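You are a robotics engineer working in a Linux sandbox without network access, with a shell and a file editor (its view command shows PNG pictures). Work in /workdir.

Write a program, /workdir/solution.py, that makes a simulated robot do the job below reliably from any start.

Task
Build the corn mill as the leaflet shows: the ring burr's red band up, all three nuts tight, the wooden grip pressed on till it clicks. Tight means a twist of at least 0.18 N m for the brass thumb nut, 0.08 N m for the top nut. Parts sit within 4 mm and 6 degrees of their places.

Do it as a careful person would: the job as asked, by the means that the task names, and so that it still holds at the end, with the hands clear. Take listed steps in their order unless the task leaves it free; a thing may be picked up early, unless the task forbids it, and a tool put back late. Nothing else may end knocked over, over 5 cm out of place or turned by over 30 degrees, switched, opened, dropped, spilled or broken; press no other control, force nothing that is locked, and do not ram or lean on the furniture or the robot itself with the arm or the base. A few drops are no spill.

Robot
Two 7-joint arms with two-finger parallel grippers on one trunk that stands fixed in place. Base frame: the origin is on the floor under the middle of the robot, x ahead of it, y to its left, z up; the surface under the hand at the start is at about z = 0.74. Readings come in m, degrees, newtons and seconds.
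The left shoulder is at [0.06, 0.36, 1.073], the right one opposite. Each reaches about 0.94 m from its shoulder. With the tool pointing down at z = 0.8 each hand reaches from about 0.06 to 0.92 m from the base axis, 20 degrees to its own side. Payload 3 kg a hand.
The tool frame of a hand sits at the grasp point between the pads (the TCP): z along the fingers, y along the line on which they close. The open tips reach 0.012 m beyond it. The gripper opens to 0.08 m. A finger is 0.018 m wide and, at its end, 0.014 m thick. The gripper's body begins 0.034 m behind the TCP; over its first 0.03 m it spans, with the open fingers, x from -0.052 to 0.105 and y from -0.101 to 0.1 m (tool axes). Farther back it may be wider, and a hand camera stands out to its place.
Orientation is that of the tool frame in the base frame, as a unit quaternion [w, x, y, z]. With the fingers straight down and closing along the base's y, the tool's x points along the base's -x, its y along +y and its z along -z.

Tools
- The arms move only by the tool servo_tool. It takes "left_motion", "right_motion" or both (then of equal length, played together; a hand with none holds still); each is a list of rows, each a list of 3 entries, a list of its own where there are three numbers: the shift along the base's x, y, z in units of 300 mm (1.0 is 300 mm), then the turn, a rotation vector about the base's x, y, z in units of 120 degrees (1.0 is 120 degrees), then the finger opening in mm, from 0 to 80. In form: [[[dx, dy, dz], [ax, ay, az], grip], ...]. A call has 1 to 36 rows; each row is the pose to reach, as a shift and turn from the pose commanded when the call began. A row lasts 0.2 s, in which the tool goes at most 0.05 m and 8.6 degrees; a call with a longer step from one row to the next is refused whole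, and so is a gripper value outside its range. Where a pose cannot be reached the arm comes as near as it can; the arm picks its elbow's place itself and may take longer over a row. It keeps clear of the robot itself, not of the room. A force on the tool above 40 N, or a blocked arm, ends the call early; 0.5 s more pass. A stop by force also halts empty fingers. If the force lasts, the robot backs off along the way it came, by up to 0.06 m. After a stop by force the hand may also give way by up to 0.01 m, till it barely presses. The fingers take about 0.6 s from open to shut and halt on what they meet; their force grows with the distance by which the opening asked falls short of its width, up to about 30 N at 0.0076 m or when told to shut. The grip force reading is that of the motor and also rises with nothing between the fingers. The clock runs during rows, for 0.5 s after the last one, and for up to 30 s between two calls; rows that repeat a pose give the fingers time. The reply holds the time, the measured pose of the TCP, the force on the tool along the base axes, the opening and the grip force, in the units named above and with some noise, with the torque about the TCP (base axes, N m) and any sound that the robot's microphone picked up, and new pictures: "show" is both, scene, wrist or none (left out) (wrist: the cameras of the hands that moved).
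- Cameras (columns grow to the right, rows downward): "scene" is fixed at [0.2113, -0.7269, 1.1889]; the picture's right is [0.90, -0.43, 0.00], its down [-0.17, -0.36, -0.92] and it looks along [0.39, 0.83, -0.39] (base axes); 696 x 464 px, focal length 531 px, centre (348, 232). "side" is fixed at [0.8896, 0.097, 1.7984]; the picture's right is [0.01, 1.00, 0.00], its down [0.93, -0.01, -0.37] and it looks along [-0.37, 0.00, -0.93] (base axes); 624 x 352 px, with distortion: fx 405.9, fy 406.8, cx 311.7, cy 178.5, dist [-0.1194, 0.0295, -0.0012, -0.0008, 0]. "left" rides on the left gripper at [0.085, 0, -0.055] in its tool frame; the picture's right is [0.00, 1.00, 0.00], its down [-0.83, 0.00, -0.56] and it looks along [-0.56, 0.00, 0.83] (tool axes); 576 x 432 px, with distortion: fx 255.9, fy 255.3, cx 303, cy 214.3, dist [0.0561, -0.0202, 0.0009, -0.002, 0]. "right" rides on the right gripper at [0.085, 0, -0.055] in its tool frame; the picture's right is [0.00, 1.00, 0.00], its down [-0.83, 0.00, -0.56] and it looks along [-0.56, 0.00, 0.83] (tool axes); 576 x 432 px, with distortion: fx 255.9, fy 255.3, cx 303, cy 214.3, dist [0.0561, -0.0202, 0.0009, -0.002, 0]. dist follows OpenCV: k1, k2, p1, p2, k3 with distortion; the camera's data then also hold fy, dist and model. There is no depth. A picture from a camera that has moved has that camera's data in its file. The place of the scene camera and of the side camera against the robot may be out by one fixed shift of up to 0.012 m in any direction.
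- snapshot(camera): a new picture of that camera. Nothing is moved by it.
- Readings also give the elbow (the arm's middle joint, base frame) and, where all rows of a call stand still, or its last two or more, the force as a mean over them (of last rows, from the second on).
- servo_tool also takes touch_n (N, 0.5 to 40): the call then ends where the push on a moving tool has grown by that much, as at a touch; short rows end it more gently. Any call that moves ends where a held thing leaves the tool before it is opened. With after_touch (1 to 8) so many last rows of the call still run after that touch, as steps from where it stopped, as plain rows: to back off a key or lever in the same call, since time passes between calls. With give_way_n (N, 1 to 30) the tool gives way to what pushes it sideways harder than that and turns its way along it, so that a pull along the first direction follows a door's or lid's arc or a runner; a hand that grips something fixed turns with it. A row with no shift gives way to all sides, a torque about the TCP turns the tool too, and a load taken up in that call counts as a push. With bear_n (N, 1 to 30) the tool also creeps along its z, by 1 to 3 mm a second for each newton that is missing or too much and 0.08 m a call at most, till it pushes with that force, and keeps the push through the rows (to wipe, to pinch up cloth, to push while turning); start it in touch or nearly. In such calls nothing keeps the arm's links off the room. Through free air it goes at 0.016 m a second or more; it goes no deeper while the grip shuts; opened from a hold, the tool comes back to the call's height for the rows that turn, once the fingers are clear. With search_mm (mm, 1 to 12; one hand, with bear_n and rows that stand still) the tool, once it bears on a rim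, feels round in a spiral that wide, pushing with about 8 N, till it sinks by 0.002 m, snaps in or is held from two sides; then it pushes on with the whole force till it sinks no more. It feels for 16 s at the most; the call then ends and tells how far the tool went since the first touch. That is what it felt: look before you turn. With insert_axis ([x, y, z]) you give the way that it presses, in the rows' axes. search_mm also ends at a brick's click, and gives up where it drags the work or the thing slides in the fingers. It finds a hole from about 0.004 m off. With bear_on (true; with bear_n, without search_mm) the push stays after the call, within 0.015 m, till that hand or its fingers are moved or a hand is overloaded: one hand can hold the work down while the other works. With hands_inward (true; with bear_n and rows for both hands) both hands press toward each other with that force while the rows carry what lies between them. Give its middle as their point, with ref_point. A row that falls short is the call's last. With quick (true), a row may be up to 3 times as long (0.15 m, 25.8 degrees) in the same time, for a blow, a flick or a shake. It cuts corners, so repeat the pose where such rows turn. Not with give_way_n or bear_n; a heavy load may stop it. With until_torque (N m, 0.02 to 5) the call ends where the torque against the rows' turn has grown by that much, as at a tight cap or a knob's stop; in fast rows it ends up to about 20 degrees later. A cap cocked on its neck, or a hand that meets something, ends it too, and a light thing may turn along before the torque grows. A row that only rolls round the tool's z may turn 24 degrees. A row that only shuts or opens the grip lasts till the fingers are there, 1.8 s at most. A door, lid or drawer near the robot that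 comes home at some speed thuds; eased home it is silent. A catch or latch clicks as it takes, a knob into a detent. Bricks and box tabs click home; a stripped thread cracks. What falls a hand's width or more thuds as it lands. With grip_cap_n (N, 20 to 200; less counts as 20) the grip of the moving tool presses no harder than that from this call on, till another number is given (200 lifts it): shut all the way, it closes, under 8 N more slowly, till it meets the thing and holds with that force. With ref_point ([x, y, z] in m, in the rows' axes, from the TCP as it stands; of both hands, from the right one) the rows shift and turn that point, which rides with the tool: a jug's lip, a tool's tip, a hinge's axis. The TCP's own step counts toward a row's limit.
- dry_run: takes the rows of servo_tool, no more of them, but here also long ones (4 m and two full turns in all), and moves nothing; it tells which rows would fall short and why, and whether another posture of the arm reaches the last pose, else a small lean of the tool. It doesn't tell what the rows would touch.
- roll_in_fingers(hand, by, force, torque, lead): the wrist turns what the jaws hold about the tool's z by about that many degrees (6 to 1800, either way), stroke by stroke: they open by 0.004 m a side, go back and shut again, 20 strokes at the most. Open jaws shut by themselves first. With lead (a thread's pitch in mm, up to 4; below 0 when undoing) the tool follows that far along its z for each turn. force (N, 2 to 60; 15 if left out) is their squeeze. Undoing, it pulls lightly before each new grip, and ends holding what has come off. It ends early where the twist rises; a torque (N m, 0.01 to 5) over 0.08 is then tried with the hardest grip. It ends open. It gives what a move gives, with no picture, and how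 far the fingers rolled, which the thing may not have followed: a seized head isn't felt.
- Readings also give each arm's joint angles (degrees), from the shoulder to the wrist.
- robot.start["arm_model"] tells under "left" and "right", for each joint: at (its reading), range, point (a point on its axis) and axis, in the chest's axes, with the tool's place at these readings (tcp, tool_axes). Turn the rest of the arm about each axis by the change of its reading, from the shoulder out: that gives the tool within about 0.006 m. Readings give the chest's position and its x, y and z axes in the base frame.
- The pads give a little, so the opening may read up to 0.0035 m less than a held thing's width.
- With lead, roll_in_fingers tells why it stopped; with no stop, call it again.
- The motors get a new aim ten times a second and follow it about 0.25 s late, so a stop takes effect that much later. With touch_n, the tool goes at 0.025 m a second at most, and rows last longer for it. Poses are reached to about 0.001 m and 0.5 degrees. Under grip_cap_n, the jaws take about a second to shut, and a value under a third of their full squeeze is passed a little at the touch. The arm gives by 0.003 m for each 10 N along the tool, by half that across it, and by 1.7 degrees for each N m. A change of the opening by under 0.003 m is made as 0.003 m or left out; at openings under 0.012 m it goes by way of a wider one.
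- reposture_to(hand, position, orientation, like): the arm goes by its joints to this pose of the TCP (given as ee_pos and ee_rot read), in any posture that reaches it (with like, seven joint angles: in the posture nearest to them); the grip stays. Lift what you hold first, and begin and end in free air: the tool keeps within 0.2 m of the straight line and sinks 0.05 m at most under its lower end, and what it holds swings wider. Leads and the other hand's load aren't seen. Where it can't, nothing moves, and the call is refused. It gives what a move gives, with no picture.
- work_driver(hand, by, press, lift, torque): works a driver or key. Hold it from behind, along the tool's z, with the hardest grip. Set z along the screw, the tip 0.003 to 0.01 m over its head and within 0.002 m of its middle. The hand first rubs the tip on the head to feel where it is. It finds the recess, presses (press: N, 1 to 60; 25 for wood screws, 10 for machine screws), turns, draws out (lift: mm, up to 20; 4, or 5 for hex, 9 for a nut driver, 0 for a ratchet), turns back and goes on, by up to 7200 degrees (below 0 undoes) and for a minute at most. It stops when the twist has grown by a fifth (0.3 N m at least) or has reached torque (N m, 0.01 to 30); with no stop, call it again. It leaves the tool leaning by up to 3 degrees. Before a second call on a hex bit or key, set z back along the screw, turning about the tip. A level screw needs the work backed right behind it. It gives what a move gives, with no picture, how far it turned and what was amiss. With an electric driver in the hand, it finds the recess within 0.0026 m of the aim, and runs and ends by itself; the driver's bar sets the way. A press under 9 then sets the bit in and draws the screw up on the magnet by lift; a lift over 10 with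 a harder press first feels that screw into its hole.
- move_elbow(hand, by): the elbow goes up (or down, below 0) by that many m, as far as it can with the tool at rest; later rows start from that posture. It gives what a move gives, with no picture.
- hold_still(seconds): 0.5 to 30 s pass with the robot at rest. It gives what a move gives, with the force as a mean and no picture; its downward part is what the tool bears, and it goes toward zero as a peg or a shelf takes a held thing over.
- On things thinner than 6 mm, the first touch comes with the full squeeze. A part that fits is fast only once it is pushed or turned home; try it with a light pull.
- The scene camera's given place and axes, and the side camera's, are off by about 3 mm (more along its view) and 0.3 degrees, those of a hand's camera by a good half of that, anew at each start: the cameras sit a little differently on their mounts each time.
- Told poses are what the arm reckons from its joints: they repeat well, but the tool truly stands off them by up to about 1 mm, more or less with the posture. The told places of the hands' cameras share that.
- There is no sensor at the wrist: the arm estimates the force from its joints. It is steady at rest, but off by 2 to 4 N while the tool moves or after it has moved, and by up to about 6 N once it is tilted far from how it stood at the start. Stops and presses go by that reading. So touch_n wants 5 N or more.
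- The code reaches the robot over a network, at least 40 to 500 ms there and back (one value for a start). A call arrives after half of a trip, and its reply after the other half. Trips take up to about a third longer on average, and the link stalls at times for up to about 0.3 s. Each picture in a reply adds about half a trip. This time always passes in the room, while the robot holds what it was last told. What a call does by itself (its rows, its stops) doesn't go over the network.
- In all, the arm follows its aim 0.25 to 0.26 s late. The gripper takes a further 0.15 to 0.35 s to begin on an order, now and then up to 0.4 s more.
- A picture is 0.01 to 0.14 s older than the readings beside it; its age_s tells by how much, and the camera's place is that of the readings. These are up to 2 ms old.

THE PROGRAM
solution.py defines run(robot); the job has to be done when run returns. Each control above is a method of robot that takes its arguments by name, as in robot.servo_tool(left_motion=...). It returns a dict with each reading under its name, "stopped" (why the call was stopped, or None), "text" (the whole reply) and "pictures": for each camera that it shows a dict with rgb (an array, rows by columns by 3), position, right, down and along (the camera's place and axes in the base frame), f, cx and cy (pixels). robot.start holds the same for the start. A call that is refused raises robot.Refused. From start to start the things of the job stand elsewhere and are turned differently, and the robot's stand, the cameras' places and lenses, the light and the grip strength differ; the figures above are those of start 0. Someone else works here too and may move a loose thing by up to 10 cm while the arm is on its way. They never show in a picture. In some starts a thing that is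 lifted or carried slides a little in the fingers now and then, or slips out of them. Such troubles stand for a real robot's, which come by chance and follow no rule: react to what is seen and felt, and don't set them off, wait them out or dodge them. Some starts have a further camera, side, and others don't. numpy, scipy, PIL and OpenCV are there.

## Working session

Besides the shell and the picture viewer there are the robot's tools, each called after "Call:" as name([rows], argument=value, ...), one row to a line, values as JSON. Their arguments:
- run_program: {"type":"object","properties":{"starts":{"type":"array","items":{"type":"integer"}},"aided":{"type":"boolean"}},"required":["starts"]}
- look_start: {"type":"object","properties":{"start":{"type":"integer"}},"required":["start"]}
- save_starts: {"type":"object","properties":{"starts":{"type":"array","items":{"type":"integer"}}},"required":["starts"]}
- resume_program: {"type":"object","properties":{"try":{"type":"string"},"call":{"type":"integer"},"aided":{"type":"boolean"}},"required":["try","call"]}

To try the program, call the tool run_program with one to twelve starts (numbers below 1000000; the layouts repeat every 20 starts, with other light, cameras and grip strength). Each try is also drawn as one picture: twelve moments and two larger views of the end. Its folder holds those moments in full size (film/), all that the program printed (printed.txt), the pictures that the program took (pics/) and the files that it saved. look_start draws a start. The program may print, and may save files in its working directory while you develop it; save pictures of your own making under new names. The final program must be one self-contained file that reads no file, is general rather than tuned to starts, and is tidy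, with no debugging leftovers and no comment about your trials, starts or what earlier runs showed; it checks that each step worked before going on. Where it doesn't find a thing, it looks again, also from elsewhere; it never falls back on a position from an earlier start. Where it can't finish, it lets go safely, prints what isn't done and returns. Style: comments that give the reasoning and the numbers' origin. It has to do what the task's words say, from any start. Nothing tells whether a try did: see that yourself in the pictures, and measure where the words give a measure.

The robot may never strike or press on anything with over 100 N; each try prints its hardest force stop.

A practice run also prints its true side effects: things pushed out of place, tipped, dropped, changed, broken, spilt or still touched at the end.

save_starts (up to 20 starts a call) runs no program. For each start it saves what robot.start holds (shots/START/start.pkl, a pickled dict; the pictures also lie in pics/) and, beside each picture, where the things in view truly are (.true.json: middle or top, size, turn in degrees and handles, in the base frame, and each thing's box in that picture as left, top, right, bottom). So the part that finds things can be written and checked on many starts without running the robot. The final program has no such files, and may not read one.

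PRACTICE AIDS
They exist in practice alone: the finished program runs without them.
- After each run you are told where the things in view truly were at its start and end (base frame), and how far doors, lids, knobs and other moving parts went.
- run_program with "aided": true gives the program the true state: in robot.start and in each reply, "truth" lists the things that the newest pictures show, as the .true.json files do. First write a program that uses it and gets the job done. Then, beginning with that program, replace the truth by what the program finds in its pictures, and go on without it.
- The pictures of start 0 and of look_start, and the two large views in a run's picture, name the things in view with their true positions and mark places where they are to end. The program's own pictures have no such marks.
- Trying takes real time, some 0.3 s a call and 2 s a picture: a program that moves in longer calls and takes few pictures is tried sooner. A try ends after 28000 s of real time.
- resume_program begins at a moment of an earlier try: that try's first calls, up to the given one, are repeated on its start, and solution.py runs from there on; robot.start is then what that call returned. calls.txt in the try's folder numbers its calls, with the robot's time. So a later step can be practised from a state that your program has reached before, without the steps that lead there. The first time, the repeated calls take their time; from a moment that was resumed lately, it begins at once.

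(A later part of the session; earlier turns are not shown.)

```bash
cd /workdir && cat src/h_job.py
```

```text
# ---------------------------------------------------------------- the job

def hold(width, z, x=0, y=0, yaw=0, tilt=0, cost=0.0):
    return Hold(width, shift(x, y, z) @ hand_down(yaw, tilt), cost)


def round_holds(width, z):
    """For a small round part. Right beside the mill or the leaflet, the hand has to lean away from that."""
    return [hold(width, z), hold(width, z, tilt=-20, cost=4)]


def presses(top, xs=(0,), y=0, yaws=(90,)):
    """The shut finger tips aim 2.5 mm under a part's top, which presses with 5 to 10 N: enough to slide it."""
    return [hold(0, top - 2.5 + reach, x, y, yaw, tilt, cost=abs(x) / 25 + abs(tilt) / 10)
            for x in xs for yaw in yaws for tilt, reach in ((0, 12), (-20, 14.3), (30, 14.9))]


@dataclass
class Seat:
    """Where a part goes: down along the axis of a pin. Heights are in mm, in the pin's axes."""
    pin: Thing
    entry: float  # where the part first meets the pin
    height: float  # where it comes to rest
    short: float = 0  # the hand would hit the mill on the last mm, so the part is let go this much higher
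    slack: float = 3  # how far off its seat it may seem


class Job(Porter):
    """The steps of the leaflet."""

    def __init__(self, robot):
        self.leaflet, self.wall = Thing("leaflet", LEAFLET, symmetry=360), Thing("wall", WALL)
        body = Thing("mill body", BODY, (0.34, -0.28), 360)
        self.posts = [Thing("post", POST, base=body, offset=shift(x, 0, 85)) for x in (-POST_X, POST_X)]
        # The drawer is held near its front, with the palm leaning away from the body.
        self.drawer = Thing("drawer", DRAWER, (0.27, -0.42), 360, [
            hold(55.4, 22, y=y, yaw=yaw, tilt=tilt, cost=(y - 25 + abs(abs(tilt) - 15)) / 20)
            for y in (25, 40) for yaw, tilt in ((90, -15), (-90, 15), (-90, 25), (90, -10))],
            presses(36, y=-3, yaws=(0, 180)))
        self.block = Thing("peg block", PEG_BLOCK, (0.24, -0.35), 90, slides=[hold(7.8, 121)])  # by the spindle
        self.block_home = None
        # The spindle's hexagon stands square to its block, so its turn is known but for 30 degrees.
        self.spindle = Thing("spindle", SPINDLE, None, 30, [hold(7.8, 115)], base=self.block, offset=shift(z=6))
        # Burrs and hopper go far down the spindle. With the hand tilted, that passes between the palm and the camera.
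        self.cone = Thing("cone burr", CONE, (0.01, -0.02), 0, [hold(22.1, 30, tilt=t) for t in (48, 45, 42, 0)])
        self.ring = Thing("ring burr", RING, (0.03, -0.04), 0, [hold(53.5, 28, tilt=t) for t in (45, 42, 0)])
        self.hopper = Thing("hopper", HOPPER, (0.52, -0.45), 0,
                            [hold(3.6, 54, y=y, tilt=tilt) for y in (47.2, -47.2) for tilt in (40, 0)])
        self.bridge = Thing("bridge", BRIDGE, (-0.22, -0.21), 180,
                            [hold(21.8, 14, x, cost=abs(x) / 8) for x in (0, 32, -32)], presses(12, (0, 50, -50)))
        self.thumb_nuts = [Thing("thumb nut", THUMB_NUT, (0.28, -0.97), 0, round_holds(24.7, 17)) for _ in self.posts]
        self.spacer = Thing("spacer", SPACER, (0.04, -0.09), 0, round_holds(18.2, 17))
        self.crank = Thing("crank", CRANK, (0.86, -0.13), 360, [hold(15.3, 13.5, x=32, yaw=yaw) for yaw in (0, 180)],
                           presses(10, (32,), yaws=(90, -90)))
        self.peg = Thing("crank's peg", PEG, base=self.crank, offset=shift(CRANK_ARM))
        self.top_nut = Thing("top nut", TOP_NUT, (0.04, -0.05), 0, round_holds(25, 19))
        self.grip = Thing("grip", GRIP, (0.26, -0.39), 0, round_holds(26.8, 30))
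        # The large and striking things are sought first.
        super().__init__(robot, [self.leaflet, self.wall, body, *self.posts, self.drawer, self.block, self.spindle,
                                 self.hopper, self.bridge, self.crank, *self.thumb_nuts, self.grip, self.ring,
                                 self.cone, self.spacer, self.top_nut], body)

    def steps(self):
        body, spindle, stack = self.mill, self.spindle, self.stack
        yield "find the parts", self.find_all
        yield "put the drawer in", self.insert_drawer
        yield "push the drawer home", self.push_drawer
        yield "put the peg block back", self.return_block
        yield "fit the spindle", partial(stack, spindle, Seat(body, 65, 50, slack=5))
        # Seen from straight above, the small cone's height shows only roughly.
        yield "fit the cone burr", partial(stack, self.cone, Seat(spindle, 143, 18, short=12, slack=12))
        yield "fit the ring burr", partial(stack, self.ring, Seat(body, 193, 67, short=9))
        yield "fit the hopper", partial(stack, self.hopper, Seat(body, 193, 87))
        yield "fit the bridge", partial(stack, self.bridge, Seat(body, 161, 138, short=11), Seat(spindle, 143, 122))
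        for nut, post in zip(self.thumb_nuts, self.posts):
            yield "put a thumb nut on", partial(stack, nut, Seat(post, 76, 71, slack=4))
            yield "tighten that thumb nut", partial(self.tighten_thumb_nut, nut)
        yield "fit the spacer", partial(stack, self.spacer, Seat(spindle, 143, 100))
        yield "fit the crank", partial(stack, self.crank, Seat(spindle, 143, 120))
        yield "put the top nut on", partial(stack, self.top_nut, Seat(spindle, 143, 136.5, slack=4))
        yield "tighten the top nut", self.tighten_top_nut
        yield "point the crank along the bridge", self.point_crank
        yield "put the grip on", partial(stack, self.grip, Seat(self.peg, 21.3, 13, slack=4))
        yield "press the grip home", self.press_grip

    def find_all(self):
        if self.wall.lost:
            self.survey(self.leaflet, self.wall)
        for thing in self.missing():
            self.find(thing)
        self.block_home = self.block.pose

    def return_block(self):
        """If the block had to make way for the drawer, it goes back while the spindle still gives a hold."""
        for _ in range(3):
            self.find(self.block)
            if self.block not in self.slid or gap(self.block.pose, self.block_home) < 25 * MM:
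                return
            if plan := self.plan_slide(self.block, [self.block_home[:2, 3]]):
                self.clear(plan.pick.blockers, plan.pick.sweep, [self.block])
                self.slide(self.block, plan)
        raise Trouble("the peg block isn't back in its place")

    # -------- the drawer

    def drawer_at(self, y, z=14.0):
        """A pose of the drawer before or in the body. Home is at y = -58; its runners are at z = 14."""
        return self.mill.pose @ shift(0, y, z)

    def check_drawer(self, picture, y):
        """Measures the drawer, which should be in as far as y. Tells by how many mm it isn't."""
        self.eyes.measure_mill(self.mill, picture)
        self.drawer.pose = self.drawer_at(y + 4)
        found = self.eyes.measure_rise(self.drawer, picture, self.mill.pose[:3, 1] * (-140 - y) * MM)
        if found.support < FOUND:
            raise Trouble("the drawer doesn't show in its opening")
        self.drawer.pose = found.pose
        return y - self.drawer.offset[1, 3] / MM

    def insert_drawer(self):
        """Held by its sides, the drawer goes in by 40 mm before the palm nears the body; there it lies safely."""
        drawer = self.drawer
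        arm, _ = self.fetch(drawer, [self.drawer_at(-172, 70), self.drawer_at(-172), self.drawer_at(-108)], [np.eye(4)])
        picture = self.eyes.look(arm)
        self.eyes.measure_mill(self.mill, picture)
        self.eyes.review(picture, self.mill)
        for z in (15.3, 14, 16.5):  # the opening is 2.7 mm higher than the drawer
            arm.put(self.drawer_at(-164, 24), 5, touch_n=TOUCH)
            self.aim(arm, self.mill)
            arm.lower(self.drawer_at(-164, z), searches=0)
            arm.advance(self.drawer_at(-115, z) @ inverse(drawer.offset))
            if gap(drawer.pose, self.drawer_at(-115, z)) < 8 * MM:
                break
            arm.put(self.drawer_at(-164, z), 5)
        else:
            raise Trouble("the drawer doesn't go into its opening")
        arm.let_go(arm.opening + 10, self.mill)
        drawer.pose = self.drawer_at(-115)
        arm.move(raised(arm.pose, 45), 15)

    def push_drawer(self):
        """The fingers push the front on both sides of the knob; they touch it with the tool 24 mm before the drawer."""
        start = self.drawer.offset[1, 3] / MM - 40
        stations = [(start, 90), (start, 38), (-80, 38)]
        hands = [hand_down(yaw, tilt) for yaw, tilt in ((90, -15), (-90, 15), (-90, 25), (90, -10))]
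        options = self.planner.options(self.arms, [[self.drawer_at(*at) @ hand for at in stations] for hand in hands],
                                       30, ignore=[self.drawer])
        if not options:
            raise Trouble("no hand gets at the drawer's front")
        arm, hand = options[0].arm, hands[options[0].number]
        self.planner.start(options[0])
        arm.set_grip(30)
        self.eyes.measure_mill(self.mill, self.eyes.look(arm))
        if arm.advance(self.drawer_at(start, 38) @ hand) > 3:
            arm.move(self.drawer_at(start, 90) @ hand)
            self.check_drawer(self.eyes.look(arm), -115)
            raise Trouble("the hand met something before the drawer")
        if arm.advance(self.drawer_at(-88, 38) @ hand) < 3:  # the last mm go slowly, so that it comes home gently
            arm.move(self.drawer_at(-79, 38) @ hand, 1.5, touch_n=TOUCH)
        arm.move(moved(arm.pose, -15 * MM * self.mill.pose[:3, 1]))
        arm.move(self.drawer_at(-110, 90) @ hand)
        self.drawer.pose = self.drawer_at(-58)
        if self.check_drawer(self.eyes.look(arm), -58) > 2.5:
            raise Trouble("the drawer isn't home")

    # -------- parts that go onto a pin

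    def aim(self, arm, pin):
        """Measures the mill, the held part and the pin in one picture, so that the camera's errors cancel."""
        picture = self.eyes.look(arm)
        self.eyes.measure_mill(self.mill, picture)
        self.eyes.measure_load(arm.held, picture)
        if pin is self.peg:
            self.eyes.measure_crank(self.crank, picture)
        elif pin is not self.mill and not self.eyes.measure_pin(pin, picture):
            # The part hides the pin's top. For a look, the hand steps aside with a bar, and back with a round part.
            hand, side = hand_shape(round(arm.opening)), arm.pose[:3, 1]
            steps = [side, -side] if arm.held.symmetry else [np.cross(side, UP)]
            arm.move(max((moved(arm.pose, 25 * MM * step) for step in steps),
                         key=lambda tool: self.planner.room(hand, tool)), touch_n=TOUCH)
            self.eyes.measure_pin(pin, self.eyes.look(arm))

    def turn_in_crank(self, arm, seat):
        """The crank's hexagon has some 15 degrees of play each way, so few tries meet the spindle's."""
        for yaw in (0, 30, 15, -15):
            axis = moved(seat.pin.pose, np.r_[(self.crank.pose - seat.pin.pose @ shift(z=131))[:2, 3], 0])
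            arm.put(axis @ shift(z=132) @ turn("z", yaw), 5)
            if arm.lower(axis @ shift(z=seat.height - 1) @ turn("z", yaw), searches=0):
                arm.put(spun(self.crank.pose, -yaw, self.crank.pose[:3, 3]), 5)
                return True
            arm.move(raised(arm.pose, 2))
        return False

    def thread(self, arm, seats, twist):
        """Takes the held part from above a pin down to its seat."""
        part = arm.held
        self.aim(arm, seats[0].pin)
        for seat in seats:
            def at(height, seat=seat):
                return seat.pin.pose @ shift(z=height) @ twist

            if arm.put(at(seat.entry + 4), 5, touch_n=TOUCH + 2):
                raise Trouble(f"the {part.name} met something over the mill")
            arm.put(between(part.pose, at(seat.entry + 4), 0.5))  # the joints stick a little, and then overshoot
            if part is self.crank:
                done = arm.lower(at(132)) and self.turn_in_crank(arm, seat)
            else:
                done = arm.lower(at(seat.height + (seat.short or -1)))
            if not done:
                raise Trouble(f"the {part.name} doesn't go down")

    def check_seat(self, arm, part, seat):
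        """Sees that a part sits where it should: from where the hand is, and in doubt from other sides."""
        fits = []
        for count in range(3):
            picture = self.view(part.pose[:3, 3], 0.2, (10, -10)) if count else self.eyes.look(arm)
            if picture:
                self.eyes.measure_mill(self.mill, picture)
                self.eyes.measure_pin(self.spindle, picture)
                fits.append(self.eyes.measure_rise(part, picture, UP * (seat.entry - seat.height) * MM))
                if fits[-1].support > SEATED and fits[-1].pose[2, 3] - part.pose[2, 3] < seat.slack * MM:
                    return
        found = max(fits, key=support_of)
        if found.support < FOUND:
            part.lose()
            raise Trouble(f"the {part.name} doesn't show on the mill")
        part.pose = found.pose
        raise Trouble(f"the {part.name} hangs over its seat")

    @staticmethod
    def retreat(arm):
        arm.move(raised(arm.pose, max(45, (ABOVE_MILL - arm.pose[2, 3]) / MM)), 15)

    def stack(self, part, seat, *before):
        """Fits a part onto a pin; `before` is another pin that it has to pass first."""
        seats = [*before, seat]
        way = [each.pin.pose @ shift(z=z) for each in seats for z in (each.entry + 4, each.height + each.short)]
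        arm, twist = self.fetch(part, [raised(way[0], 21), *way], part.turns)
        opening = arm.opening + 8
        with suppress(Slip):  # what slips out over its pin may well land on its seat
            self.thread(arm, seats, twist)
        arm.held = None
        arm.set_grip(opening)
        part.base, part.offset, part.lost = seat.pin, shift(z=seat.height), False
        if part is self.bridge:
            part.offset = part.offset @ twist
        if part is self.crank:
            part.offset = part.offset @ turn("y", 4)  # it droops till its end lies on the thumb nut
        self.retreat(arm)
        self.check_seat(arm, part, seat)

    # -------- nuts and grip

    def reach(self, part, sweep=0):
        """Takes upright open fingers round a part on the mill, with room to roll clockwise by so many degrees."""
        plan = cheapest(self.picks(part, part.holds[0], self.arms,
                                   lambda tool: [tool @ turn("z", roll) for roll in range(30, sweep + 1, 30)]))
        if plan is None:
            raise Trouble(f"no hand gets at the {part.name} on the mill")
        self.surround(part, plan)
        return plan.pick.arm, plan.hold

    def centre_on(self, arm, nut, hold):
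        """Sees how far down a nut is, and centres the open fingers on it. Gives its height on its pin in mm."""
        picture = self.eyes.look(arm)
        self.eyes.measure_mill(self.mill, picture)
        found = self.eyes.measure_rise(nut, picture, -UP * 4 * MM)
        if found.support < FOUND:
            raise Trouble(f"the {nut.name} doesn't show between the fingers")
        nut.offset = shift(z=(inverse(nut.base.pose) @ found.pose)[2, 3] / MM)
        arm.move(moved(hand_down(yaw_of(arm.pose) + 180), found.pose[:3, 3] + UP * hold.tool[2, 3]))
        return nut.offset[2, 3] / MM

    def tighten_thumb_nut(self, nut):
        """Six turns of 1 mm take it down to the bridge. The wrist's twist is a rough reading, hence 0.25 N m."""
        arm, hold = self.reach(nut, 150)
        for _ in range(7):
            text = arm.call("roll_in_fingers", hand=arm.side, by=720, force=30, lead=1.0, torque=0.25)["text"]
            arm.set_grip(hold.width + 14)
            slips_at = re.search(r"slip, at about ([\d.]+)", text)
            firm = "rose to the torque" in text or slips_at and float(slips_at[1]) > 0.2
            if self.centre_on(arm, nut, hold) < 67.5 and firm:
                nut.offset = shift(z=65)
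                self.retreat(arm)
                return
        raise Trouble("the thumb nut doesn't get tight")

    @staticmethod
    def stroke(arm, degrees, press=0.0):
        """Shuts, turns the top nut clockwise and opens again, pressing it down by so many mm of the arm's give."""
        arm.set_grip(0)
        arm.nudge(-UP * press)
        arm.roll(degrees, sink=bool(press) * degrees / 360)
        arm.nudge(UP * press)
        arm.set_grip(36)
        arm.roll(-degrees)

    def hard_stroke(self, arm):
        """A stroke of 50 degrees with 25 N down and 16 N toward the mill's front, where its base is longest.

        The fingers close along the sideways push, as they couldn't hold both by friction, and lean with it. Either
        force brakes the spindle by about 0.003 N m a newton. Tells that brake's twist.
        """
        front = -self.mill.pose[:3, 1]
        lead = (yaw_of(arm.pose) - yaw_of(self.mill.pose) - 25) % 180
        arm.roll(lead)
        arm.servo([(np.zeros(3), 3 * np.cross(UP, front))])
        free = arm.force
        arm.set_grip(0)
        arm.press(-25 * UP, free)
        arm.press(-25 * UP + 16 * front, free)
        arm.roll(50, 6, sink=2)  # the pads creep down the nut meanwhile
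        brake = 0.003 * (arm.force - free) @ (UP - front)
        arm.press(-15 * UP, free)
        arm.press(np.zeros(3), free)
        arm.set_grip(36)
        arm.roll(-lead - 50)
        return brake

    def crank_bearing(self, arm):
        """Degrees from the mill's x to the crank. The nut hides it when it points away, so the hand rolls to see."""
        for roll in (0, 120, 240):
            arm.roll(roll)
            shows = self.eyes.measure_crank(self.crank, self.eyes.look(arm))
            arm.roll(-roll)
            if shows:
                return yaw_of(inverse(self.mill.pose) @ self.crank.pose)
        raise Trouble("the crank doesn't show on the spindle")

    def tighten_top_nut(self):
        """The spindle turns freely, and the crank's hexagon slips under 0.08 N m; but pressed, the spindle is braked
        in its bearings. The nut is as tight as that brake is strong once it takes the crank along."""
        nut = self.top_nut
        arm, hold = self.reach(nut, 240)
        height, bearing = self.centre_on(arm, nut, hold), self.crank_bearing(arm)
        for _ in range(12):  # six turns of 1 mm take it down to the crank, at 130 mm
            for _ in range(3 if height > 133.5 else 1):
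                self.stroke(arm, 240, 3.5)
            height, before, bearing = self.centre_on(arm, nut, hold), bearing, self.crank_bearing(arm)
            if abs(wrap(bearing - before)) > 30 and height < 133.5:
                break
        proofs = 0
        for _ in range(8):  # the brake's strength wavers, and the nut keeps the best of it
            brake = self.hard_stroke(arm)
            height, before, bearing = self.centre_on(arm, nut, hold), bearing, self.crank_bearing(arm)
            proofs += brake > 0.1 and wrap(before - bearing) > 15 and height < 133.5
            if proofs == 3:
                nut.offset = shift(z=130)
                return self.retreat(arm)
        raise Trouble("the top nut doesn't get tight")

    def point_crank(self):
        """Turned on by its nut, the crank goes back over the thumb nut, which bears it when the grip is pressed on."""
        arm, hold = self.reach(self.top_nut, 240)
        for _ in range(10):
            self.centre_on(arm, self.top_nut, hold)
            bearing = self.crank_bearing(arm)
            if abs(bearing) < 4:
                self.top_nut.offset = shift(z=130)
                return self.retreat(arm)
            left = bearing % 360
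            self.stroke(arm, min(240, left - 15 if left > 40 else left))
        raise Trouble("the crank doesn't stop over the thumb nut")

    def press_grip(self):
        """It snaps on at 15 to 18 N; at 30 N the fingers would slide on it."""
        arm, hold = self.reach(self.grip)
        free, arm.clicked = arm.push, False
        arm.set_grip(0)
        for force in (22, 28):
            arm.stay(15, bear_n=force)
            if arm.clicked:
                break
        arm.unload(free)
        arm.set_grip(hold.width + 8)
        self.retreat(arm)
        if not arm.clicked:
            raise Trouble("the grip didn't click")
        self.grip.offset = shift(z=10)
        self.check_seat(arm, self.grip, Seat(self.peg, 21.3, 10))

    # -------- the whole

    def attempt(self, step):
        """Does a step, and after trouble tries it again. Gives the last trouble if it stays undone."""
        trouble = None
        self.tries.clear()
        for _ in range(8):
            try:
                if trouble:
                    self.recover()
                    if self.mill.pose is not None:
                        self.find(self.mill)
                step()
                return None
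            except Trouble as newest:
                trouble = newest
                print(f"Trouble: {trouble}.")
        return trouble

    def clear_hands(self):
        self.recover()
        for arm in self.arms:
            self.planner.park(arm)


def run(robot):
    job = Job(robot)
    steps = list(job.steps())
    for number, (name, step) in enumerate(steps):
        if trouble := job.attempt(step):
            print(f"Stopped, as {trouble}. Not done: {', '.join(name for name, _ in steps[number:])}.")
            break
    else:
        print("The mill is built.")
    job.attempt(job.clear_hands)
```

```bash
cd /workdir && cat dev/n.py dev/re2.py dev/hooks.py; ls runs | tail -20; ls runs/022*303*
```

```text
import sys,re
# usage: n.py run from to [-v]   (call numbers); hides travel and snapshots unless -v
a,b=int(sys.argv[2]),int(sys.argv[3]); n=0
for l in open('/workdir/runs/%s/notes.txt'%sys.argv[1]):
    m=re.match(r'#(\d+)',l)
    if m: n=int(m.group(1))
    if not a<=n<=b: continue
    if '-v' not in sys.argv and m and (' snap ' in l or (' repo ' in l and '[\'' not in l)): continue
    if '-e' in sys.argv and m and not re.search("stopped|heard|search_mm",l): continue
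    l=re.sub(r'\[\s+','[',l.rstrip()); l=re.sub(r'  +',' ',l); l=re.sub(r'(serv|snap|repo|roll) (\S*>)?(\w+>\w+)',r'\3',l); l=l.replace('stopped: stopped in ','').replace(" lean 0.0","").replace("{'touch_n': 6}","T6")
    print(l[:260])
import os
os.environ['OMP_NUM_THREADS']=os.environ['OPENBLAS_NUM_THREADS']='1'
from lib import *
import io,time
TRUE_NAME = {'drawer': 'meal drawer', 'hopper': 'copper hopper', 'thumb nut': 'brass thumb nut', 'grip': 'wooden grip', 'leaflet': 'mill leaflet'}
def thaw(data):
    class Loader(pickle.Unpickler):
        def persistent_load(self,key): return None if key in('robot','none') else SOL.__dict__[key[6:]]
    return Loader(io.BytesIO(data)).load()
_L={}
def log(run):
    if run not in _L: _L[run]={e['n']:e for e in load('/workdir/runs/%s/log.pkl'%run) if e['n']}
    return _L[run]
def at(run,n):
    L=log(run); e=L[max(k for k in L if k<=n)]; J=thaw(e['job']); arm=next(a for a in J.arms if a.side==e['hand']); rgb(e)
    return J,arm,J.eyes.develop(arm,e['pic'],arm.pose),e
def truth(e,thing,pose=None):
    pose=thing.pose if pose is None else pose
    ts=[t for t in e['truth'] or [] if t['name']==TRUE_NAME.get(thing.name,thing.name)]
    return min(ts,key=lambda t:np.linalg.norm(np.array(t['centre'])-pose[:3,3])) if ts else None
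def err(e,thing,pose=None):
    pose=thing.pose if pose is None else pose; t=truth(e,thing,pose)
    if t is None: return np.full(3,np.nan)
    mid=np.array([0,0,thing.shape.middle[2]]); return (apply(pose,mid)-apply(true_pose(t),mid))/MM
def show(J,P,things,full=True,z=1):
    return overlay(P,[(t.shape,t.pose,J.eyes.covers(t,t.pose)) for t in things],z=z if full else 430,box=(288,216,288) if full else None)[72*z:-72*z] if full else overlay(P,[(t.shape,t.pose,J.eyes.covers(t,t.pose)) for t in things],z=430)


# ---------------------------------------------------------------- development hooks (not in the final program)
import io, os, pickle, sys, time, traceback
np.set_printoptions(suppress=True, precision=1, linewidth=220, floatmode='fixed')
NOTE = open('notes.txt', 'w')
_print = print
def note(*a): _print(*a, file=NOTE, flush=True)
def print(*a): _print('#%d' % DEV['n'], *a); note('PRINT', *a)
DEV = dict(n=0, job=None, truth=[], step=0, picture=None)
SHAPE_NAMES = {id(v): k for k, v in list(globals().items()) if isinstance(v, Shape)}
TRUE_NAME = {'drawer': 'meal drawer', 'hopper': 'copper hopper', 'thumb nut': 'brass thumb nut', 'grip': 'wooden grip', 'leaflet': 'mill leaflet'}
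TRUE_OFFSET = {'mill body': shift(0, 22.5), 'meal drawer': shift(0, -33), 'crank': shift(-38), 'mill leaflet': shift(0, -96.5)}

class Saver(pickle.Pickler):
    def persistent_id(self, o):
        if isinstance(o, Shape): return 'shape:' + SHAPE_NAMES[id(o)]
        if isinstance(o, Spy): return 'robot'
        if isinstance(o, type) and o.__name__ in ('Job', 'Arm', 'Thing', 'Hold', 'Eyes', 'Planner', 'Kinematics', 'Seat'): return 'shape:' + o.__name__
        if isinstance(o, dict) and o is DEV['job'].arms[0].readings.get('pictures'): return 'none'
def freeze(job):
    b = io.BytesIO(); Saver(b).dump(job); return b.getvalue()
def thaw(data, robot):
    class Loader(pickle.Unpickler):
        def persistent_load(self, key): return robot if key == 'robot' else None if key == 'none' else globals()[key[6:]]
    return Loader(io.BytesIO(data)).load()
def stack_names():
    return '>'.join(f.name for f in traceback.extract_stack() if f.filename == traceback.extract_stack()[-1].filename and f.name not in (
        'call', 'servo', 'attempt', 'move', 'put', 'run', 'spied', 'record', 'stack_names', 'wrapped', 'logged', 'stay', 'shoot', '<genexpr>', 'step_logged', 'hop'))
def body_frame():
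    mill = DEV['job'].mill
    return np.eye(4) if mill.pose is None else inverse(mill.pose)

class Spy:
    def __init__(self, robot): self.robot, self.start, self.Refused = robot, robot.start, robot.Refused
    def __getattr__(self, control):
        def spied(**a):
            side = a.get('hand') or a.get('camera') or ('left' if 'left_motion' in a else 'right' if 'right_motion' in a else None)
            try: r = getattr(self.robot, control)(**a)
            except self.Refused as e:
                note('REFUSED', control, side, stack_names(), e); raise
            DEV['n'] += 1
            try: record(side, a, {**DEV['job'].arms[0].readings, 'truth': None, 'pictures': None, **r})
            except Exception: note('HOOK', traceback.format_exc())
            return r
        def record(side, a, r):
            if r.get('truth') and r['pictures']: DEV['truth'] = r['truth']
            if control == 'hold_still' and a['seconds'] == 0.5: return r
            B = body_frame(); line = '#%d t%.0f %s %s' % (DEV['n'], r['t'], control[:4], stack_names())
            if side in ('left', 'right'):
                R = Rotation.from_quat(np.roll(r[side + '_ee_rot'], -1)).as_matrix(); Rb = B[:3, :3] @ R
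                line += ' %s p%s yaw %.0f lean %.0f F%s w%.1f' % (side[0], apply(B, np.array(r[side + '_ee_pos'])) / MM, math.degrees(math.atan2(-Rb[0, 1], Rb[1, 1])), math.degrees(math.acos(min(1, -R[2, 2]))),
                        B[:3, :3] @ r[side + '_contact_force'], r[side + '_gripper_width'] / MM)
                if control[:4] in ('repo', 'roll'): line += ' q%s' % np.round(r[side + '_joint angles']).astype(int)
            opts = {k: v for k, v in a.items() if 'motion' not in k and k not in ('hand', 'position', 'orientation', 'like', 'camera', 'insert_axis')}
            extra = [l.replace("the force on the tool changed by as much as was asked; the commanded pose now lies on the row's line, as far along as the tool got", 'TOUCH')
                     for l in r['text'].split('\n') if l and not l.startswith(('t:', 'chest', 'left_', 'right_', 'left joints', 'right joints', 'truth'))]
            note(line, opts or '', extra or '')
            if control == 'snapshot':
                pic = dict(r['pictures'][side]); pic['png'] = cv2.imencode('.png', pic.pop('rgb'))[1]
                with open('log.pkl', 'ab') as f:
                    pickle.dump(dict(n=DEV['n'], where=stack_names(), hand=side, pic=pic, truth=r.get('truth'), job=freeze(DEV['job'])), f)
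            return r
        return spied

def versus(thing, pose=None):
    """belief in the body's frame, and its error against the truth"""
    pose = thing.pose if pose is None else pose
    if pose is None: return '%s ?' % thing.name
    P = body_frame() @ pose if thing is not DEV['job'].mill else pose
    text = '%s%s %s yaw %.1f lean %.1f' % (thing.name, ' LOST' if thing.lost else '', P[:3, 3] / MM, yaw_of(P), lean_of(P))
    ts = [t for t in DEV['truth'] if t['name'] == TRUE_NAME.get(thing.name, thing.name)]
    if ts:
        t = min(ts, key=lambda t: np.linalg.norm(np.array(t['centre']) - pose[:3, 3]))
        T = moved(turn('z', t['yaw']), [*t['centre'][:2], t['foot_top_z'][0]]) @ TRUE_OFFSET.get(t['name'], np.eye(4))
        mid = np.array([0, 0, thing.shape.middle[2]])
        e = body_frame()[:3, :3] @ (apply(pose, mid) - apply(T, mid)) / MM
        text += ' ERR%s%s' % (e, '!!' if np.linalg.norm(e) > 3 else '')
        if thing.symmetry: text += ' dyaw %.1f' % wrap(yaw_of(pose) - t['yaw'], thing.symmetry)
        if t.get('tilt', 0) > 1.5: text += ' truetilt %.0f' % t['tilt']
        if 'nut' in thing.name or thing.name in ('spindle', 'crank'): text += ' trueyaw %.1f' % t['yaw']
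    return text
def watch(name):
    inner = getattr(Eyes, name)
    def wrapped(self, thing, *a, **k):
        t0 = time.process_time(); DEV['supports'] = outer = DEV.get('supports', []); DEV['supports'] = mine = []
        try:
            r = inner(self, thing, *a, **k); return r
        finally:
            DEV['supports'] = outer + mine if len(traceback.extract_stack()) and stack_names().endswith(('measure_mill', 'review')) else []
            if not stack_names().endswith('measure_mill'):
                r = locals().get('r')
                note('     ', name, versus(thing, r.pose if isinstance(r, Fit) else None), 'sup', ' '.join(mine[-4:]), '(%.1fs)' % (time.process_time() - t0))
    setattr(Eyes, name, wrapped)
for _n in ('confirm', 'measure_mill', 'measure_pin', 'measure_load', 'measure_rise', 'measure_crank'): watch(_n)
_fit = fit
def fit(*a, **k):
    r = _fit(*a, **k); DEV.setdefault('supports', []).append('%.2f/%d' % (r.support, r.points)); return r
_search = Eyes.search
def search(self, wanted, pictures):
    t0 = time.process_time(); _search(self, wanted, pictures)
    for t in wanted: note('      search', versus(t))
    note('      search took %.0fs' % (time.process_time() - t0))
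Eyes.search = search
_surround = Porter.surround
def logged(self, part, plan):
    note('  PLAN', part.name, plan.pick.arm.side, 'hold', (part.holds + part.slides if type(part.holds) is type(part.slides) else [*part.holds, *part.slides]).index(plan.hold), 'cost %.1f' % plan.cost)
    _surround(self, part, plan)
Porter.surround = logged

def run(robot):
    robot = Spy(robot); first = 0
    if robot.start['t'] > 1:
        spec = open('/workdir/dev/resume.txt').read().split()
        state = pickle.load(open('/workdir/runs/%s/state_%s.pkl' % tuple(spec[:2]), 'rb'))
        job = thaw(state['job'], robot); first = state['step']; DEV['n'] = int(spec[1]); last = int(spec[2]) if len(spec) > 2 else 99
        job.arms[0].readings.update(robot.start)
    else:
        job = Job(robot); last = int(open('/workdir/dev/last.txt').read()) if os.path.exists('/workdir/dev/last.txt') else 99
        with open('log.pkl', 'ab') as f: pickle.dump(dict(n=0, where='start', start={k: v for k, v in robot.start.items()}), f)
    DEV['job'] = job; DEV['truth'] = robot.start.get('truth', [])
    steps = list(job.steps())
    for number, (name, step) in list(enumerate(steps))[first:last + 1]:
        note('==== STEP %d %s at call %d cpu %.0f' % (number, name, DEV['n'], time.process_time()))
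        pickle.dump(dict(job=freeze(job), step=number), open('state_%d.pkl' % DEV['n'], 'wb'))
        if trouble := job.attempt(step):
            print(f"Stopped, as {trouble}. Not done: {', '.join(name for name, _ in steps[number:])}.")
            break
    else:
        print("The mill is built.")
    job.attempt(job.clear_hands)
    note('==== END cpu %.0f' % time.process_time())
015_start209
016_start210
016_start212
016_start213
016_start214
016_start216
017_start225
017_start229
018_start225
018_start229
019_start225
019_start229
020_start229
021_start229
022_start300
022_start301
022_start302
022_start303
022_start304
022_start306
calls.txt
film
film.png
log.pkl
notes.txt
pics
printed.txt
solution.py
state_0.pkl
state_16.pkl
state_178.pkl
state_204.pkl
state_230.pkl
state_261.pkl
state_289.pkl
state_319.pkl
state_346.pkl
state_371.pkl
state_397.pkl
state_433.pkl
state_460.pkl
state_62.pkl
state_638.pkl
state_657.pkl
state_687.pkl
state_73.pkl
state_98.pkl
```

```bash
cd /workdir && python dev/n.py 022_start303 98 178 | cut -c1-250 | head -90; cat dev/kin.py | head -50
```

```text
 measure_mill mill body [529.2 -118.3 740.1] yaw 83.4 ERR[-0.7 0.3 0.1] dyaw -0.6 sup (0.6s)
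 measure_pin spindle [-0.0 -0.0 50.0] yaw 0.0 lean 0.3 ERR[-0.3 -0.6 0.1] dyaw 0.4 trueyaw -67.0 sup 0.54/110 (0.1s)
 measure_rise spindle [-0.1 -0.2 50.4] yaw 0.0 lean 0.2 ERR[-0.3 -0.7 0.6] dyaw 0.4 trueyaw -67.0 sup 0.56/110 (0.0s)
==== STEP 5 fit the cone burr at call 98 cpu 38
 PLAN cone burr left hold 1 cost 2.8
#99 t176 surround>set_grip l p[0.1 -0.8 214.8] yaw -120 lean 0 F[-0.6 0.7 0.6] w36.6
 confirm cone burr [146.3 -163.3 -0.1] yaw 141.6 ERR[-0.6 -0.3 0.0] sup 0.66/165 (0.2s)
 confirm peg block [234.6 -111.5 -0.1] yaw -65.8 ERR[0.0 0.2 0.0] dyaw -0.4 sup 0.90/196 (0.1s)
#104 t182 surround>advance l p[143.8 -165.4 84.7] yaw 142 lean 45 F[-1.7 1.5 1.3] w36.6 T6 ['the left forearm leant on something, up to 46 N', 'hardest press of base, trunk or arm so far: 45 N', 'stops so far: 1', 'stopped in row 5 (left hand): the a
#105 t183 surround>advance l p[144.0 -165.1 84.5] yaw 142 lean 45 F[-1.8 1.5 1.2] w36.6 ['the left forearm leant on something, up to 12 N', 'hardest press of base, trunk or arm so far: 45 N', 'stops so far: 1']
#106 t184 surround>advance l p[142.0 -166.2 84.0] yaw 142 lean 45 F[-2.3 2.0 2.5] w36.6 T6 ['the left forearm leant on something, up to 45 N', 'hardest press of base, trunk or arm so far: 45 N', 'stops so far: 2', 'stopped in row 4 (left hand): the a
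PRINT Trouble: the hand met something on its way to the cone burr.
#107 t190 serv recover l p[143.1 -166.2 213.9] yaw 142 lean 45 F[-2.4 0.4 -1.4] w36.6 {'touch_n': 15} ['the left forearm leant on something, up to 18 N', 'hardest press of base, trunk or arm so far: 45 N', 'stops so far: 2']
 PLAN cone burr left hold 2 cost 4.0
#108 t194 surround>set_grip l p[143.1 -166.2 213.8] yaw 142 lean 45 F[-2.4 0.4 -1.4] w36.6 ['hardest press of base, trunk or arm so far: 45 N', 'stops so far: 2']
#109 t195 travel>reposture l p[146.1 -163.8 90.4] yaw 142 lean 42 F[-2.2 1.0 0.9] w36.6 q[52 53 -22 83 -35 47 -71] ['hardest press of base, trunk or arm so far: 45 N', 'stops so far: 2']
 confirm cone burr [146.6 -163.2 -0.1] yaw 141.6 ERR[-0.4 -0.2 0.0] sup 0.63/160 (0.2s)
 confirm peg block [234.7 -111.3 -0.1] yaw -65.7 ERR[0.1 0.3 0.0] dyaw -0.3 sup 0.85/199 (0.1s)
#112 t199 surround>advance l p[144.8 -155.4 86.0] yaw 142 lean 42 F[-2.6 -0.6 -0.5] w36.6 T6 ['the left forearm leant on something, up to 43 N', 'hardest press of base, trunk or arm so far: 45 N', 'stops so far: 3', 'stopped in row 6 (left hand): the
#113 t200 surround>advance l p[145.0 -155.7 86.8] yaw 142 lean 42 F[-2.1 -0.6 -0.5] w36.6 ['hardest press of base, trunk or arm so far: 45 N', 'stops so far: 3']
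#114 t202 surround>advance l p[145.1 -161.9 71.8] yaw 142 lean 42 F[-1.2 0.9 0.6] w36.6 T6 ['the left forearm leant on something, up to 37 N', 'hardest press of base, trunk or arm so far: 45 N', 'stops so far: 4', 'stopped in row 6 (left hand): the a
PRINT Trouble: the hand met something on its way to the cone burr.
#115 t208 serv recover l p[145.3 -162.0 213.5] yaw 142 lean 42 F[-1.4 -0.1 -0.4] w36.6 {'touch_n': 15} ['the left forearm leant on something, up to 11 N', 'hardest press of base, trunk or arm so far: 45 N', 'stops so far: 4']
 PLAN cone burr left hold 0 cost 4.2
#116 t215 surround>set_grip l p[145.2 -162.0 213.9] yaw 142 lean 42 F[-1.5 -0.1 -0.2] w36.6 ['hardest press of base, trunk or arm so far: 45 N', 'stops so far: 4']
#117 t216 travel>reposture l p[146.5 -163.0 90.0] yaw 142 lean 48 F[-2.4 1.1 -0.6] w36.6 q[54 54 -22 83 -41 49 -66] ['hardest press of base, trunk or arm so far: 45 N', 'stops so far: 4']
 confirm cone burr [146.1 -163.1 -0.1] yaw 141.6 ERR[-0.9 -0.1 0.0] sup 0.64/168 (0.4s)
 confirm peg block [234.3 -111.2 -0.1] yaw -65.7 ERR[-0.3 0.4 0.0] dyaw -0.3 sup 0.89/168 (0.1s)
#120 t219 surround>advance l p[146.6 -163.2 79.8] yaw 142 lean 48 F[-1.7 0.0 0.6] w36.6 T6 ['the left forearm leant on something, up to 19 N', 'hardest press of base, trunk or arm so far: 45 N', 'stops so far: 5', 'stopped in row 4 (left hand): the a
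#121 t220 surround>advance l p[146.6 -163.3 81.4] yaw 142 lean 48 F[-1.6 0.1 0.1] w36.6 ['hardest press of base, trunk or arm so far: 45 N', 'stops so far: 5']
#122 t221 surround>advance l p[144.2 -165.7 81.0] yaw 141 lean 48 F[-2.1 -2.0 -2.6] w36.6 T6 ['the left forearm leant on something, up to 40 N', 'hardest press of base, trunk or arm so far: 45 N', 'stops so far: 6', 'stopped in row 3 (left hand): the
PRINT Trouble: the hand met something on its way to the cone burr.
#123 t227 serv recover l p[143.8 -166.1 214.5] yaw 142 lean 48 F[-3.1 -0.5 -0.5] w36.6 {'touch_n': 15} ['the left forearm leant on something, up to 30 N', 'hardest press of base, trunk or arm so far: 45 N', 'stops so far: 6']
 PLAN cone burr right hold 1 cost 4.4
#124 t233 surround>set_grip r p[-604.0 160.9 409.6] yaw -128 lean 0 F[-0.9 0.1 1.8] w35.7 ['hardest press of base, trunk or arm so far: 45 N', 'stops so far: 6']
#125 t236 travel>reposture l p[651.6 -28.4 334.2] yaw -124 lean 20 F[-1.8 -0.1 -0.1] w36.6 q[2 8 -13 109 -20 64 -41] ['hardest press of base, trunk or arm so far: 45 N', 'stops so far: 6']
#126 t239 travel>reposture l p[785.8 321.8 410.3] yaw -38 lean 0 F[-1.1 -0.1 -0.6] w36.6 q[-52 -26 -2 133 -1 73 -9] ['hardest press of base, trunk or arm so far: 45 N', 'stops so far: 6']
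#127 t241 travel>reposture r p[-285.1 -226.5 336.8] yaw -167 lean 41 F[-2.3 -1.9 0.6] w35.7 q[-8 11 -3 112 52 42 30] ['hardest press of base, trunk or arm so far: 45 N', 'stops so far: 6']
#128 t243 travel>reposture r p[146.3 -163.2 89.6] yaw 141 lean 45 F[-1.4 -2.4 0.0] w35.7 q[40 47 -7 91 107 11 70] ['hardest press of base, trunk or arm so far: 45 N', 'stops so far: 6']
 confirm cone burr [146.3 -164.1 -0.1] yaw 141.6 ERR[-0.6 -1.1 0.0] sup 0.60/166 (0.3s)
 confirm peg block [234.6 -111.8 -0.1] yaw -65.6 ERR[-0.1 -0.1 0.0] dyaw -0.2 sup 0.86/197 (0.1s)
#131 t247 surround>advance r p[146.4 -164.2 58.1] yaw 141 lean 45 F[-0.7 -0.4 2.2] w35.7 T6 ['hardest press of base, trunk or arm so far: 45 N', 'stops so far: 6']
 confirm cone burr [146.5 -163.9 -0.1] yaw 141.6 ERR[-0.5 -0.9 0.0] sup 0.54/197 0.54/197 (0.4s)
 confirm peg block [234.6 -111.7 -0.1] yaw -65.5 ERR[0.0 -0.0 0.0] dyaw -0.1 sup 0.85/248 (0.1s)
#134 t250 surround>advance r p[147.2 -166.8 34.8] yaw 142 lean 45 F[-1.0 -0.3 0.6] w35.7 T6 ['the right wrist leant on something, up to 18 N', 'hardest press of base, trunk or arm so far: 45 N', 'stops so far: 6']
PRINT Trouble: the hand met something on its way to the cone burr.
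#135 t258 serv recover r p[145.7 -163.7 209.6] yaw 142 lean 45 F[-1.9 -1.1 0.0] w35.7 {'touch_n': 15} ['the right wrist leant on something, up to 20 N', 'hardest press of base, trunk or arm so far: 45 N', 'stops so far: 6']
 PLAN cone burr left hold 1 cost 4.9
#136 t263 surround>set_grip l p[785.9 321.1 409.6] yaw -38 lean 0 F[-0.6 1.2 -1.0] w36.6 ['hardest press of base, trunk or arm so far: 45 N', 'stops so far: 6']
#137 t266 travel>reposture r p[-296.1 -193.1 360.8] yaw -169 lean 35 F[-1.5 -2.1 0.2] w35.7 q[-3 4 -9 117 40 43 43] ['hardest press of base, trunk or arm so far: 45 N', 'stops so far: 6']
#138 t269 travel>reposture r p[-604.1 160.9 410.0] yaw -128 lean 0 F[0.3 -2.3 1.1] w35.7 q[-52 -26 -2 133 -1 73 -9] ['hardest press of base, trunk or arm so far: 45 N', 'stops so far: 6']
#139 t272 travel>reposture l p[470.0 20.0 397.5] yaw -124 lean 0 F[-1.0 0.1 -0.6] w36.6 q[0 -10 0 120 0 70 -39] ['hardest press of base, trunk or arm so far: 45 N', 'stops so far: 6']
#140 t275 travel>reposture l p[146.9 -164.1 90.3] yaw 142 lean 45 F[-0.9 0.2 1.5] w36.6 q[53 54 -23 83 -38 48 -69] ['hardest press of base, trunk or arm so far: 45 N', 'stops so far: 6']
 confirm cone burr [146.3 -163.3 -0.1] yaw 141.6 ERR[-0.6 -0.2 0.0] sup 0.62/168 (0.2s)
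 confirm peg block [234.6 -111.2 -0.1] yaw -65.7 ERR[-0.1 0.4 0.0] dyaw -0.3 sup 0.88/198 (0.1s)
#143 t278 surround>advance l p[144.1 -165.6 78.3] yaw 142 lean 45 F[-1.6 0.9 1.6] w36.6 T6 ['the left forearm leant on something, up to 46 N', 'hardest press of base, trunk or arm so far: 46 N', 'stops so far: 7', 'stopped in row 6 (left hand): the a
#144 t280 surround>advance l p[144.2 -166.1 78.8] yaw 142 lean 45 F[-1.9 0.2 0.3] w36.6 ['the left forearm leant on something, up to 20 N', 'hardest press of base, trunk or arm so far: 46 N', 'stops so far: 7']
#145 t282 surround>advance l p[146.6 -159.2 86.9] yaw 142 lean 45 F[-2.8 -1.7 0.1] w36.6 T6 ['the left forearm leant on something, up to 42 N', 'hardest press of base, trunk or arm so far: 46 N', 'stops so far: 8', 'stopped in row 3 (left hand): the 
PRINT Trouble: the hand met something on its way to the cone burr.
#146 t287 serv recover l p[147.2 -159.0 214.8] yaw 142 lean 45 F[-2.4 1.0 -1.3] w36.6 {'touch_n': 15} ['hardest press of base, trunk or arm so far: 46 N', 'stops so far: 8']
 PLAN cone burr right hold 2 cost 4.6
#147 t293 surround>set_grip r p[-604.1 161.1 409.7] yaw -128 lean 0 F[-1.1 -1.4 2.0] w35.7 ['hardest press of base, trunk or arm so far: 46 N', 'stops so far: 8']
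#148 t296 travel>reposture l p[649.0 -24.9 334.6] yaw -124 lean 19 F[-2.4 -2.2 0.0] w36.6 q[2 7 -13 110 -20 63 -42] ['hardest press of base, trunk or arm so far: 46 N', 'stops so far: 8']
#149 t298 travel>reposture l p[786.6 322.1 409.9] yaw -38 lean 0 F[-1.0 -1.1 -1.3] w36.6 q[-52 -26 -2 133 -1 73 -9] ['hardest press of base, trunk or arm so far: 46 N', 'stops so far: 8']
#150 t300 travel>reposture r p[-384.9 -163.8 309.3] yaw -43 lean 17 F[-1.2 -0.7 1.9] w35.7 q[0 12 -11 108 -17 62 -42] ['hardest press of base, trunk or arm so far: 46 N', 'stops so far: 8']
#151 t303 travel>reposture r p[146.4 -163.3 140.4] yaw 51 lean 42 F[-1.1 -1.8 0.9] w35.7 q[53 50 -21 81 -34 52 -74] ['hardest press of base, trunk or arm so far: 46 N', 'stops so far: 8']
#152 t304 travel>reposture r p[146.7 -163.3 89.7] yaw 51 lean 42 F[-0.3 -1.8 1.3] w35.7 q[52 55 -20 80 -34 49 -71] ['hardest press of base, trunk or arm so far: 46 N', 'stops so far: 8']
 confirm cone burr [146.5 -164.0 -0.1] yaw 51.6 ERR[-0.5 -1.0 0.0] sup 0.66/160 (0.4s)
#155 t307 surround>advance r p[147.1 -163.7 58.2] yaw 52 lean 42 F[1.1 -1.0 2.9] w35.7 T6 ['hardest press of base, trunk or arm so far: 46 N', 'stops so far: 8']
 confirm cone burr [146.7 -163.6 -0.1] yaw 51.6 ERR[-0.2 -0.6 0.0] sup 0.56/189 (0.3s)
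#158 t311 surround>advance r p[146.4 -164.0 30.4] yaw 51 lean 42 F[-0.5 -1.2 2.2] w35.7 T6 ['hardest press of base, trunk or arm so far: 46 N', 'stops so far: 8']
#159 t311 pinch>surround r p[146.1 -163.9 29.0] yaw 52 lean 42 F[-1.1 -1.5 1.7] w35.7 ['hardest press of base, trunk or arm so far: 46 N', 'stops so far: 8']
#160 t313 pinch>set_grip r p[146.3 -164.2 30.2] yaw 52 lean 42 F[-0.4 -3.3 3.6] w21.9 ['hardest press of base, trunk or arm so far: 46 N', 'stops so far: 8']
#163 t316 fetch>take r p[145.9 -163.7 89.1] yaw 52 lean 42 F[-0.5 -1.6 0.4] w21.9 ['hardest press of base, trunk or arm so far: 46 N', 'stops so far: 8']
#164 t319 travel>reposture r p[24.5 -107.1 307.2] yaw -28 lean 25 F[-0.9 -1.6 -1.1] w21.9 q[35 30 -9 78 -10 92 -27] ['hardest press of base, trunk or arm so far: 46 N', 'stops so far: 8']
#165 t320 travel>reposture r p[-0.5 -1.1 247.8] yaw -90 lean 43 F[-0.5 -2.1 0.2] w21.9 q[18 25 2 96 17 98 23] ['hardest press of base, trunk or arm so far: 46 N', 'stops so far: 8']
 measure_mill mill body [535.6 -120.3 740.3] yaw 82.1 ERR[-0.4 0.1 0.3] dyaw 0.1 sup (0.6s)
 measure_load cone burr [1.0 4.4 217.3] yaw -88.8 lean 0.4 ERR[-0.7 -0.5 -0.4] sup 0.51/160 0.48/156 (0.1s)
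 measure_pin spindle [-0.0 -0.0 50.0] yaw 0.0 lean 0.3 ERR[-1.2 -1.1 0.3] dyaw 0.1 trueyaw -68.0 sup 0.00/0 (0.0s)
#168 t324 thread>aim r p[1.6 -18.9 247.8] yaw -89 lean 43 F[1.3 0.8 1.2] w21.9 T6 ['hardest press of base, trunk or arm so far: 46 N', 'stops so far: 8']
 measure_pin spindle [0.0 0.0 50.0] yaw -0.0 lean 0.5 ERR[-0.6 -0.3 0.3] dyaw 0.1 trueyaw -68.0 sup 0.41/52 (0.6s)
#171 t328 stack>thread r p[1.5 1.8 226.8] yaw -90 lean 42 F[0.9 -2.1 1.8] w21.9 {'touch_n': 8} ['hardest press of base, trunk or arm so far: 46 N', 'stops so far: 8']
#172 t329 stack>thread r p[1.2 1.7 227.0] yaw -90 lean 42 F[0.9 -1.8 1.8] w21.9 ['hardest press of base, trunk or arm so far: 46 N', 'stops so far: 8']
#173 t336 lower>advance r p[-0.1 1.1 119.4] yaw -90 lean 42 F[-1.6 -0.3 2.3] w21.9 T6 ['hardest press of base, trunk or arm so far: 46 N', 'stops so far: 8']
#174 t338 lower>advance r p[0.3 0.8 111.2] yaw -90 lean 42 F[-0.8 -0.3 2.3] w21.9 T6 ['hardest press of base, trunk or arm so far: 46 N', 'stops so far: 8']
#175 t339 stack>set_grip r p[0.3 0.8 110.9] yaw -90 lean 42 F[-0.8 -0.4 3.3] w29.9 ['hardest press of base, trunk or arm so far: 46 N', 'stops so far: 8']
#176 t341 stack>retreat r p[-0.1 1.0 214.2] yaw -90 lean 42 F[-0.1 -0.5 0.8] w29.9 ['hardest press of base, trunk or arm so far: 46 N', 'stops so far: 8']
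 measure_mill mill body [535.6 -119.9 740.2] yaw 81.9 ERR[-0.1 0.1 0.2] dyaw -0.1 sup (0.9s)
 measure_pin spindle [-0.0 0.0 50.0] yaw 0.0 lean 0.9 ERR[-0.8 0.5 0.2] dyaw 0.9 trueyaw -69.0 sup 0.60/45 (0.1s)
 measure_rise cone burr [0.1 0.3 71.1] yaw 0.0 lean 0.9 ERR[-0.7 -0.2 3.3]!! sup 0.80/43 (0.1s)
class Kinematics:
    def __init__(self, model, chest):
        self.at = np.radians(model["at"])
        self.low, self.high = np.radians(model["range"]).T
        self.point = np.array(model["point"]) + chest
        axis = np.array(model["axis"], float)
        self.axis = axis / np.linalg.norm(axis, axis=1)[:, None]
        self.tool = np.eye(4); self.tool[:3,:3]=Rot.from_matrix(np.array(model["tool_axes"]).T).as_matrix(); self.tool[:3,3]=np.array(model["tcp"]) + chest
    def links(self, q):
        q = np.atleast_2d(q); n=len(q)
        T = np.tile(np.eye(4), (n, 1, 1)); out = []
        for j in range(7):
            step = np.tile(np.eye(4), (n, 1, 1))
            step[:, :3, :3] = Rot.from_rotvec(np.outer(q[:, j] - self.at[j], self.axis[j])).as_matrix()
            step[:, :3, 3] = self.point[j] - step[:, :3, :3] @ self.point[j]
            T = T @ step; out.append(T)
        return np.stack(out, 1)
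    def solve(self, poses, seeds, rounds=60, pull=1.0):
        q = np.array(seeds, float)
        mid, half = (self.high + self.low) / 2, (self.high - self.low) / 2
        for k in range(rounds):
            L = self.links(q); T = L[:, 6] @ self.tool
            err = np.c_[poses[:, :3, 3] - T[:, :3, 3], 0.3 * Rot.from_matrix(poses[:, :3, :3] @ T[:, :3, :3].transpose(0, 2, 1)).as_rotvec()]
            ax = np.einsum("njab,jb->nja", L[:, :, :3, :3], self.axis)
            pt = np.einsum("njab,jb->nja", L[:, :, :3, :3], self.point) + L[:, :, :3, 3]
            J = np.concatenate([np.cross(ax, T[:, None, :3, 3] - pt), 0.3 * ax], 2).transpose(0, 2, 1)
            Jp = J.transpose(0, 2, 1) @ np.linalg.inv(J @ J.transpose(0, 2, 1) + 1e-4 * np.eye(6))
            want = -0.6 * ((q - mid) / half) ** 7; want[:, 2] -= 0.15 * q[:, 2]
            want *= pull * (k < rounds - 6)
            dq = want + np.einsum("nab,nb->na", Jp, err - np.einsum("nab,nb->na", J, want))
            dq /= np.maximum(1, np.abs(dq).max(1) / 0.35)[:, None]
            q = np.clip(q + dq, self.low, self.high)
        return q, np.linalg.norm(err, axis=1) < 0.001
```

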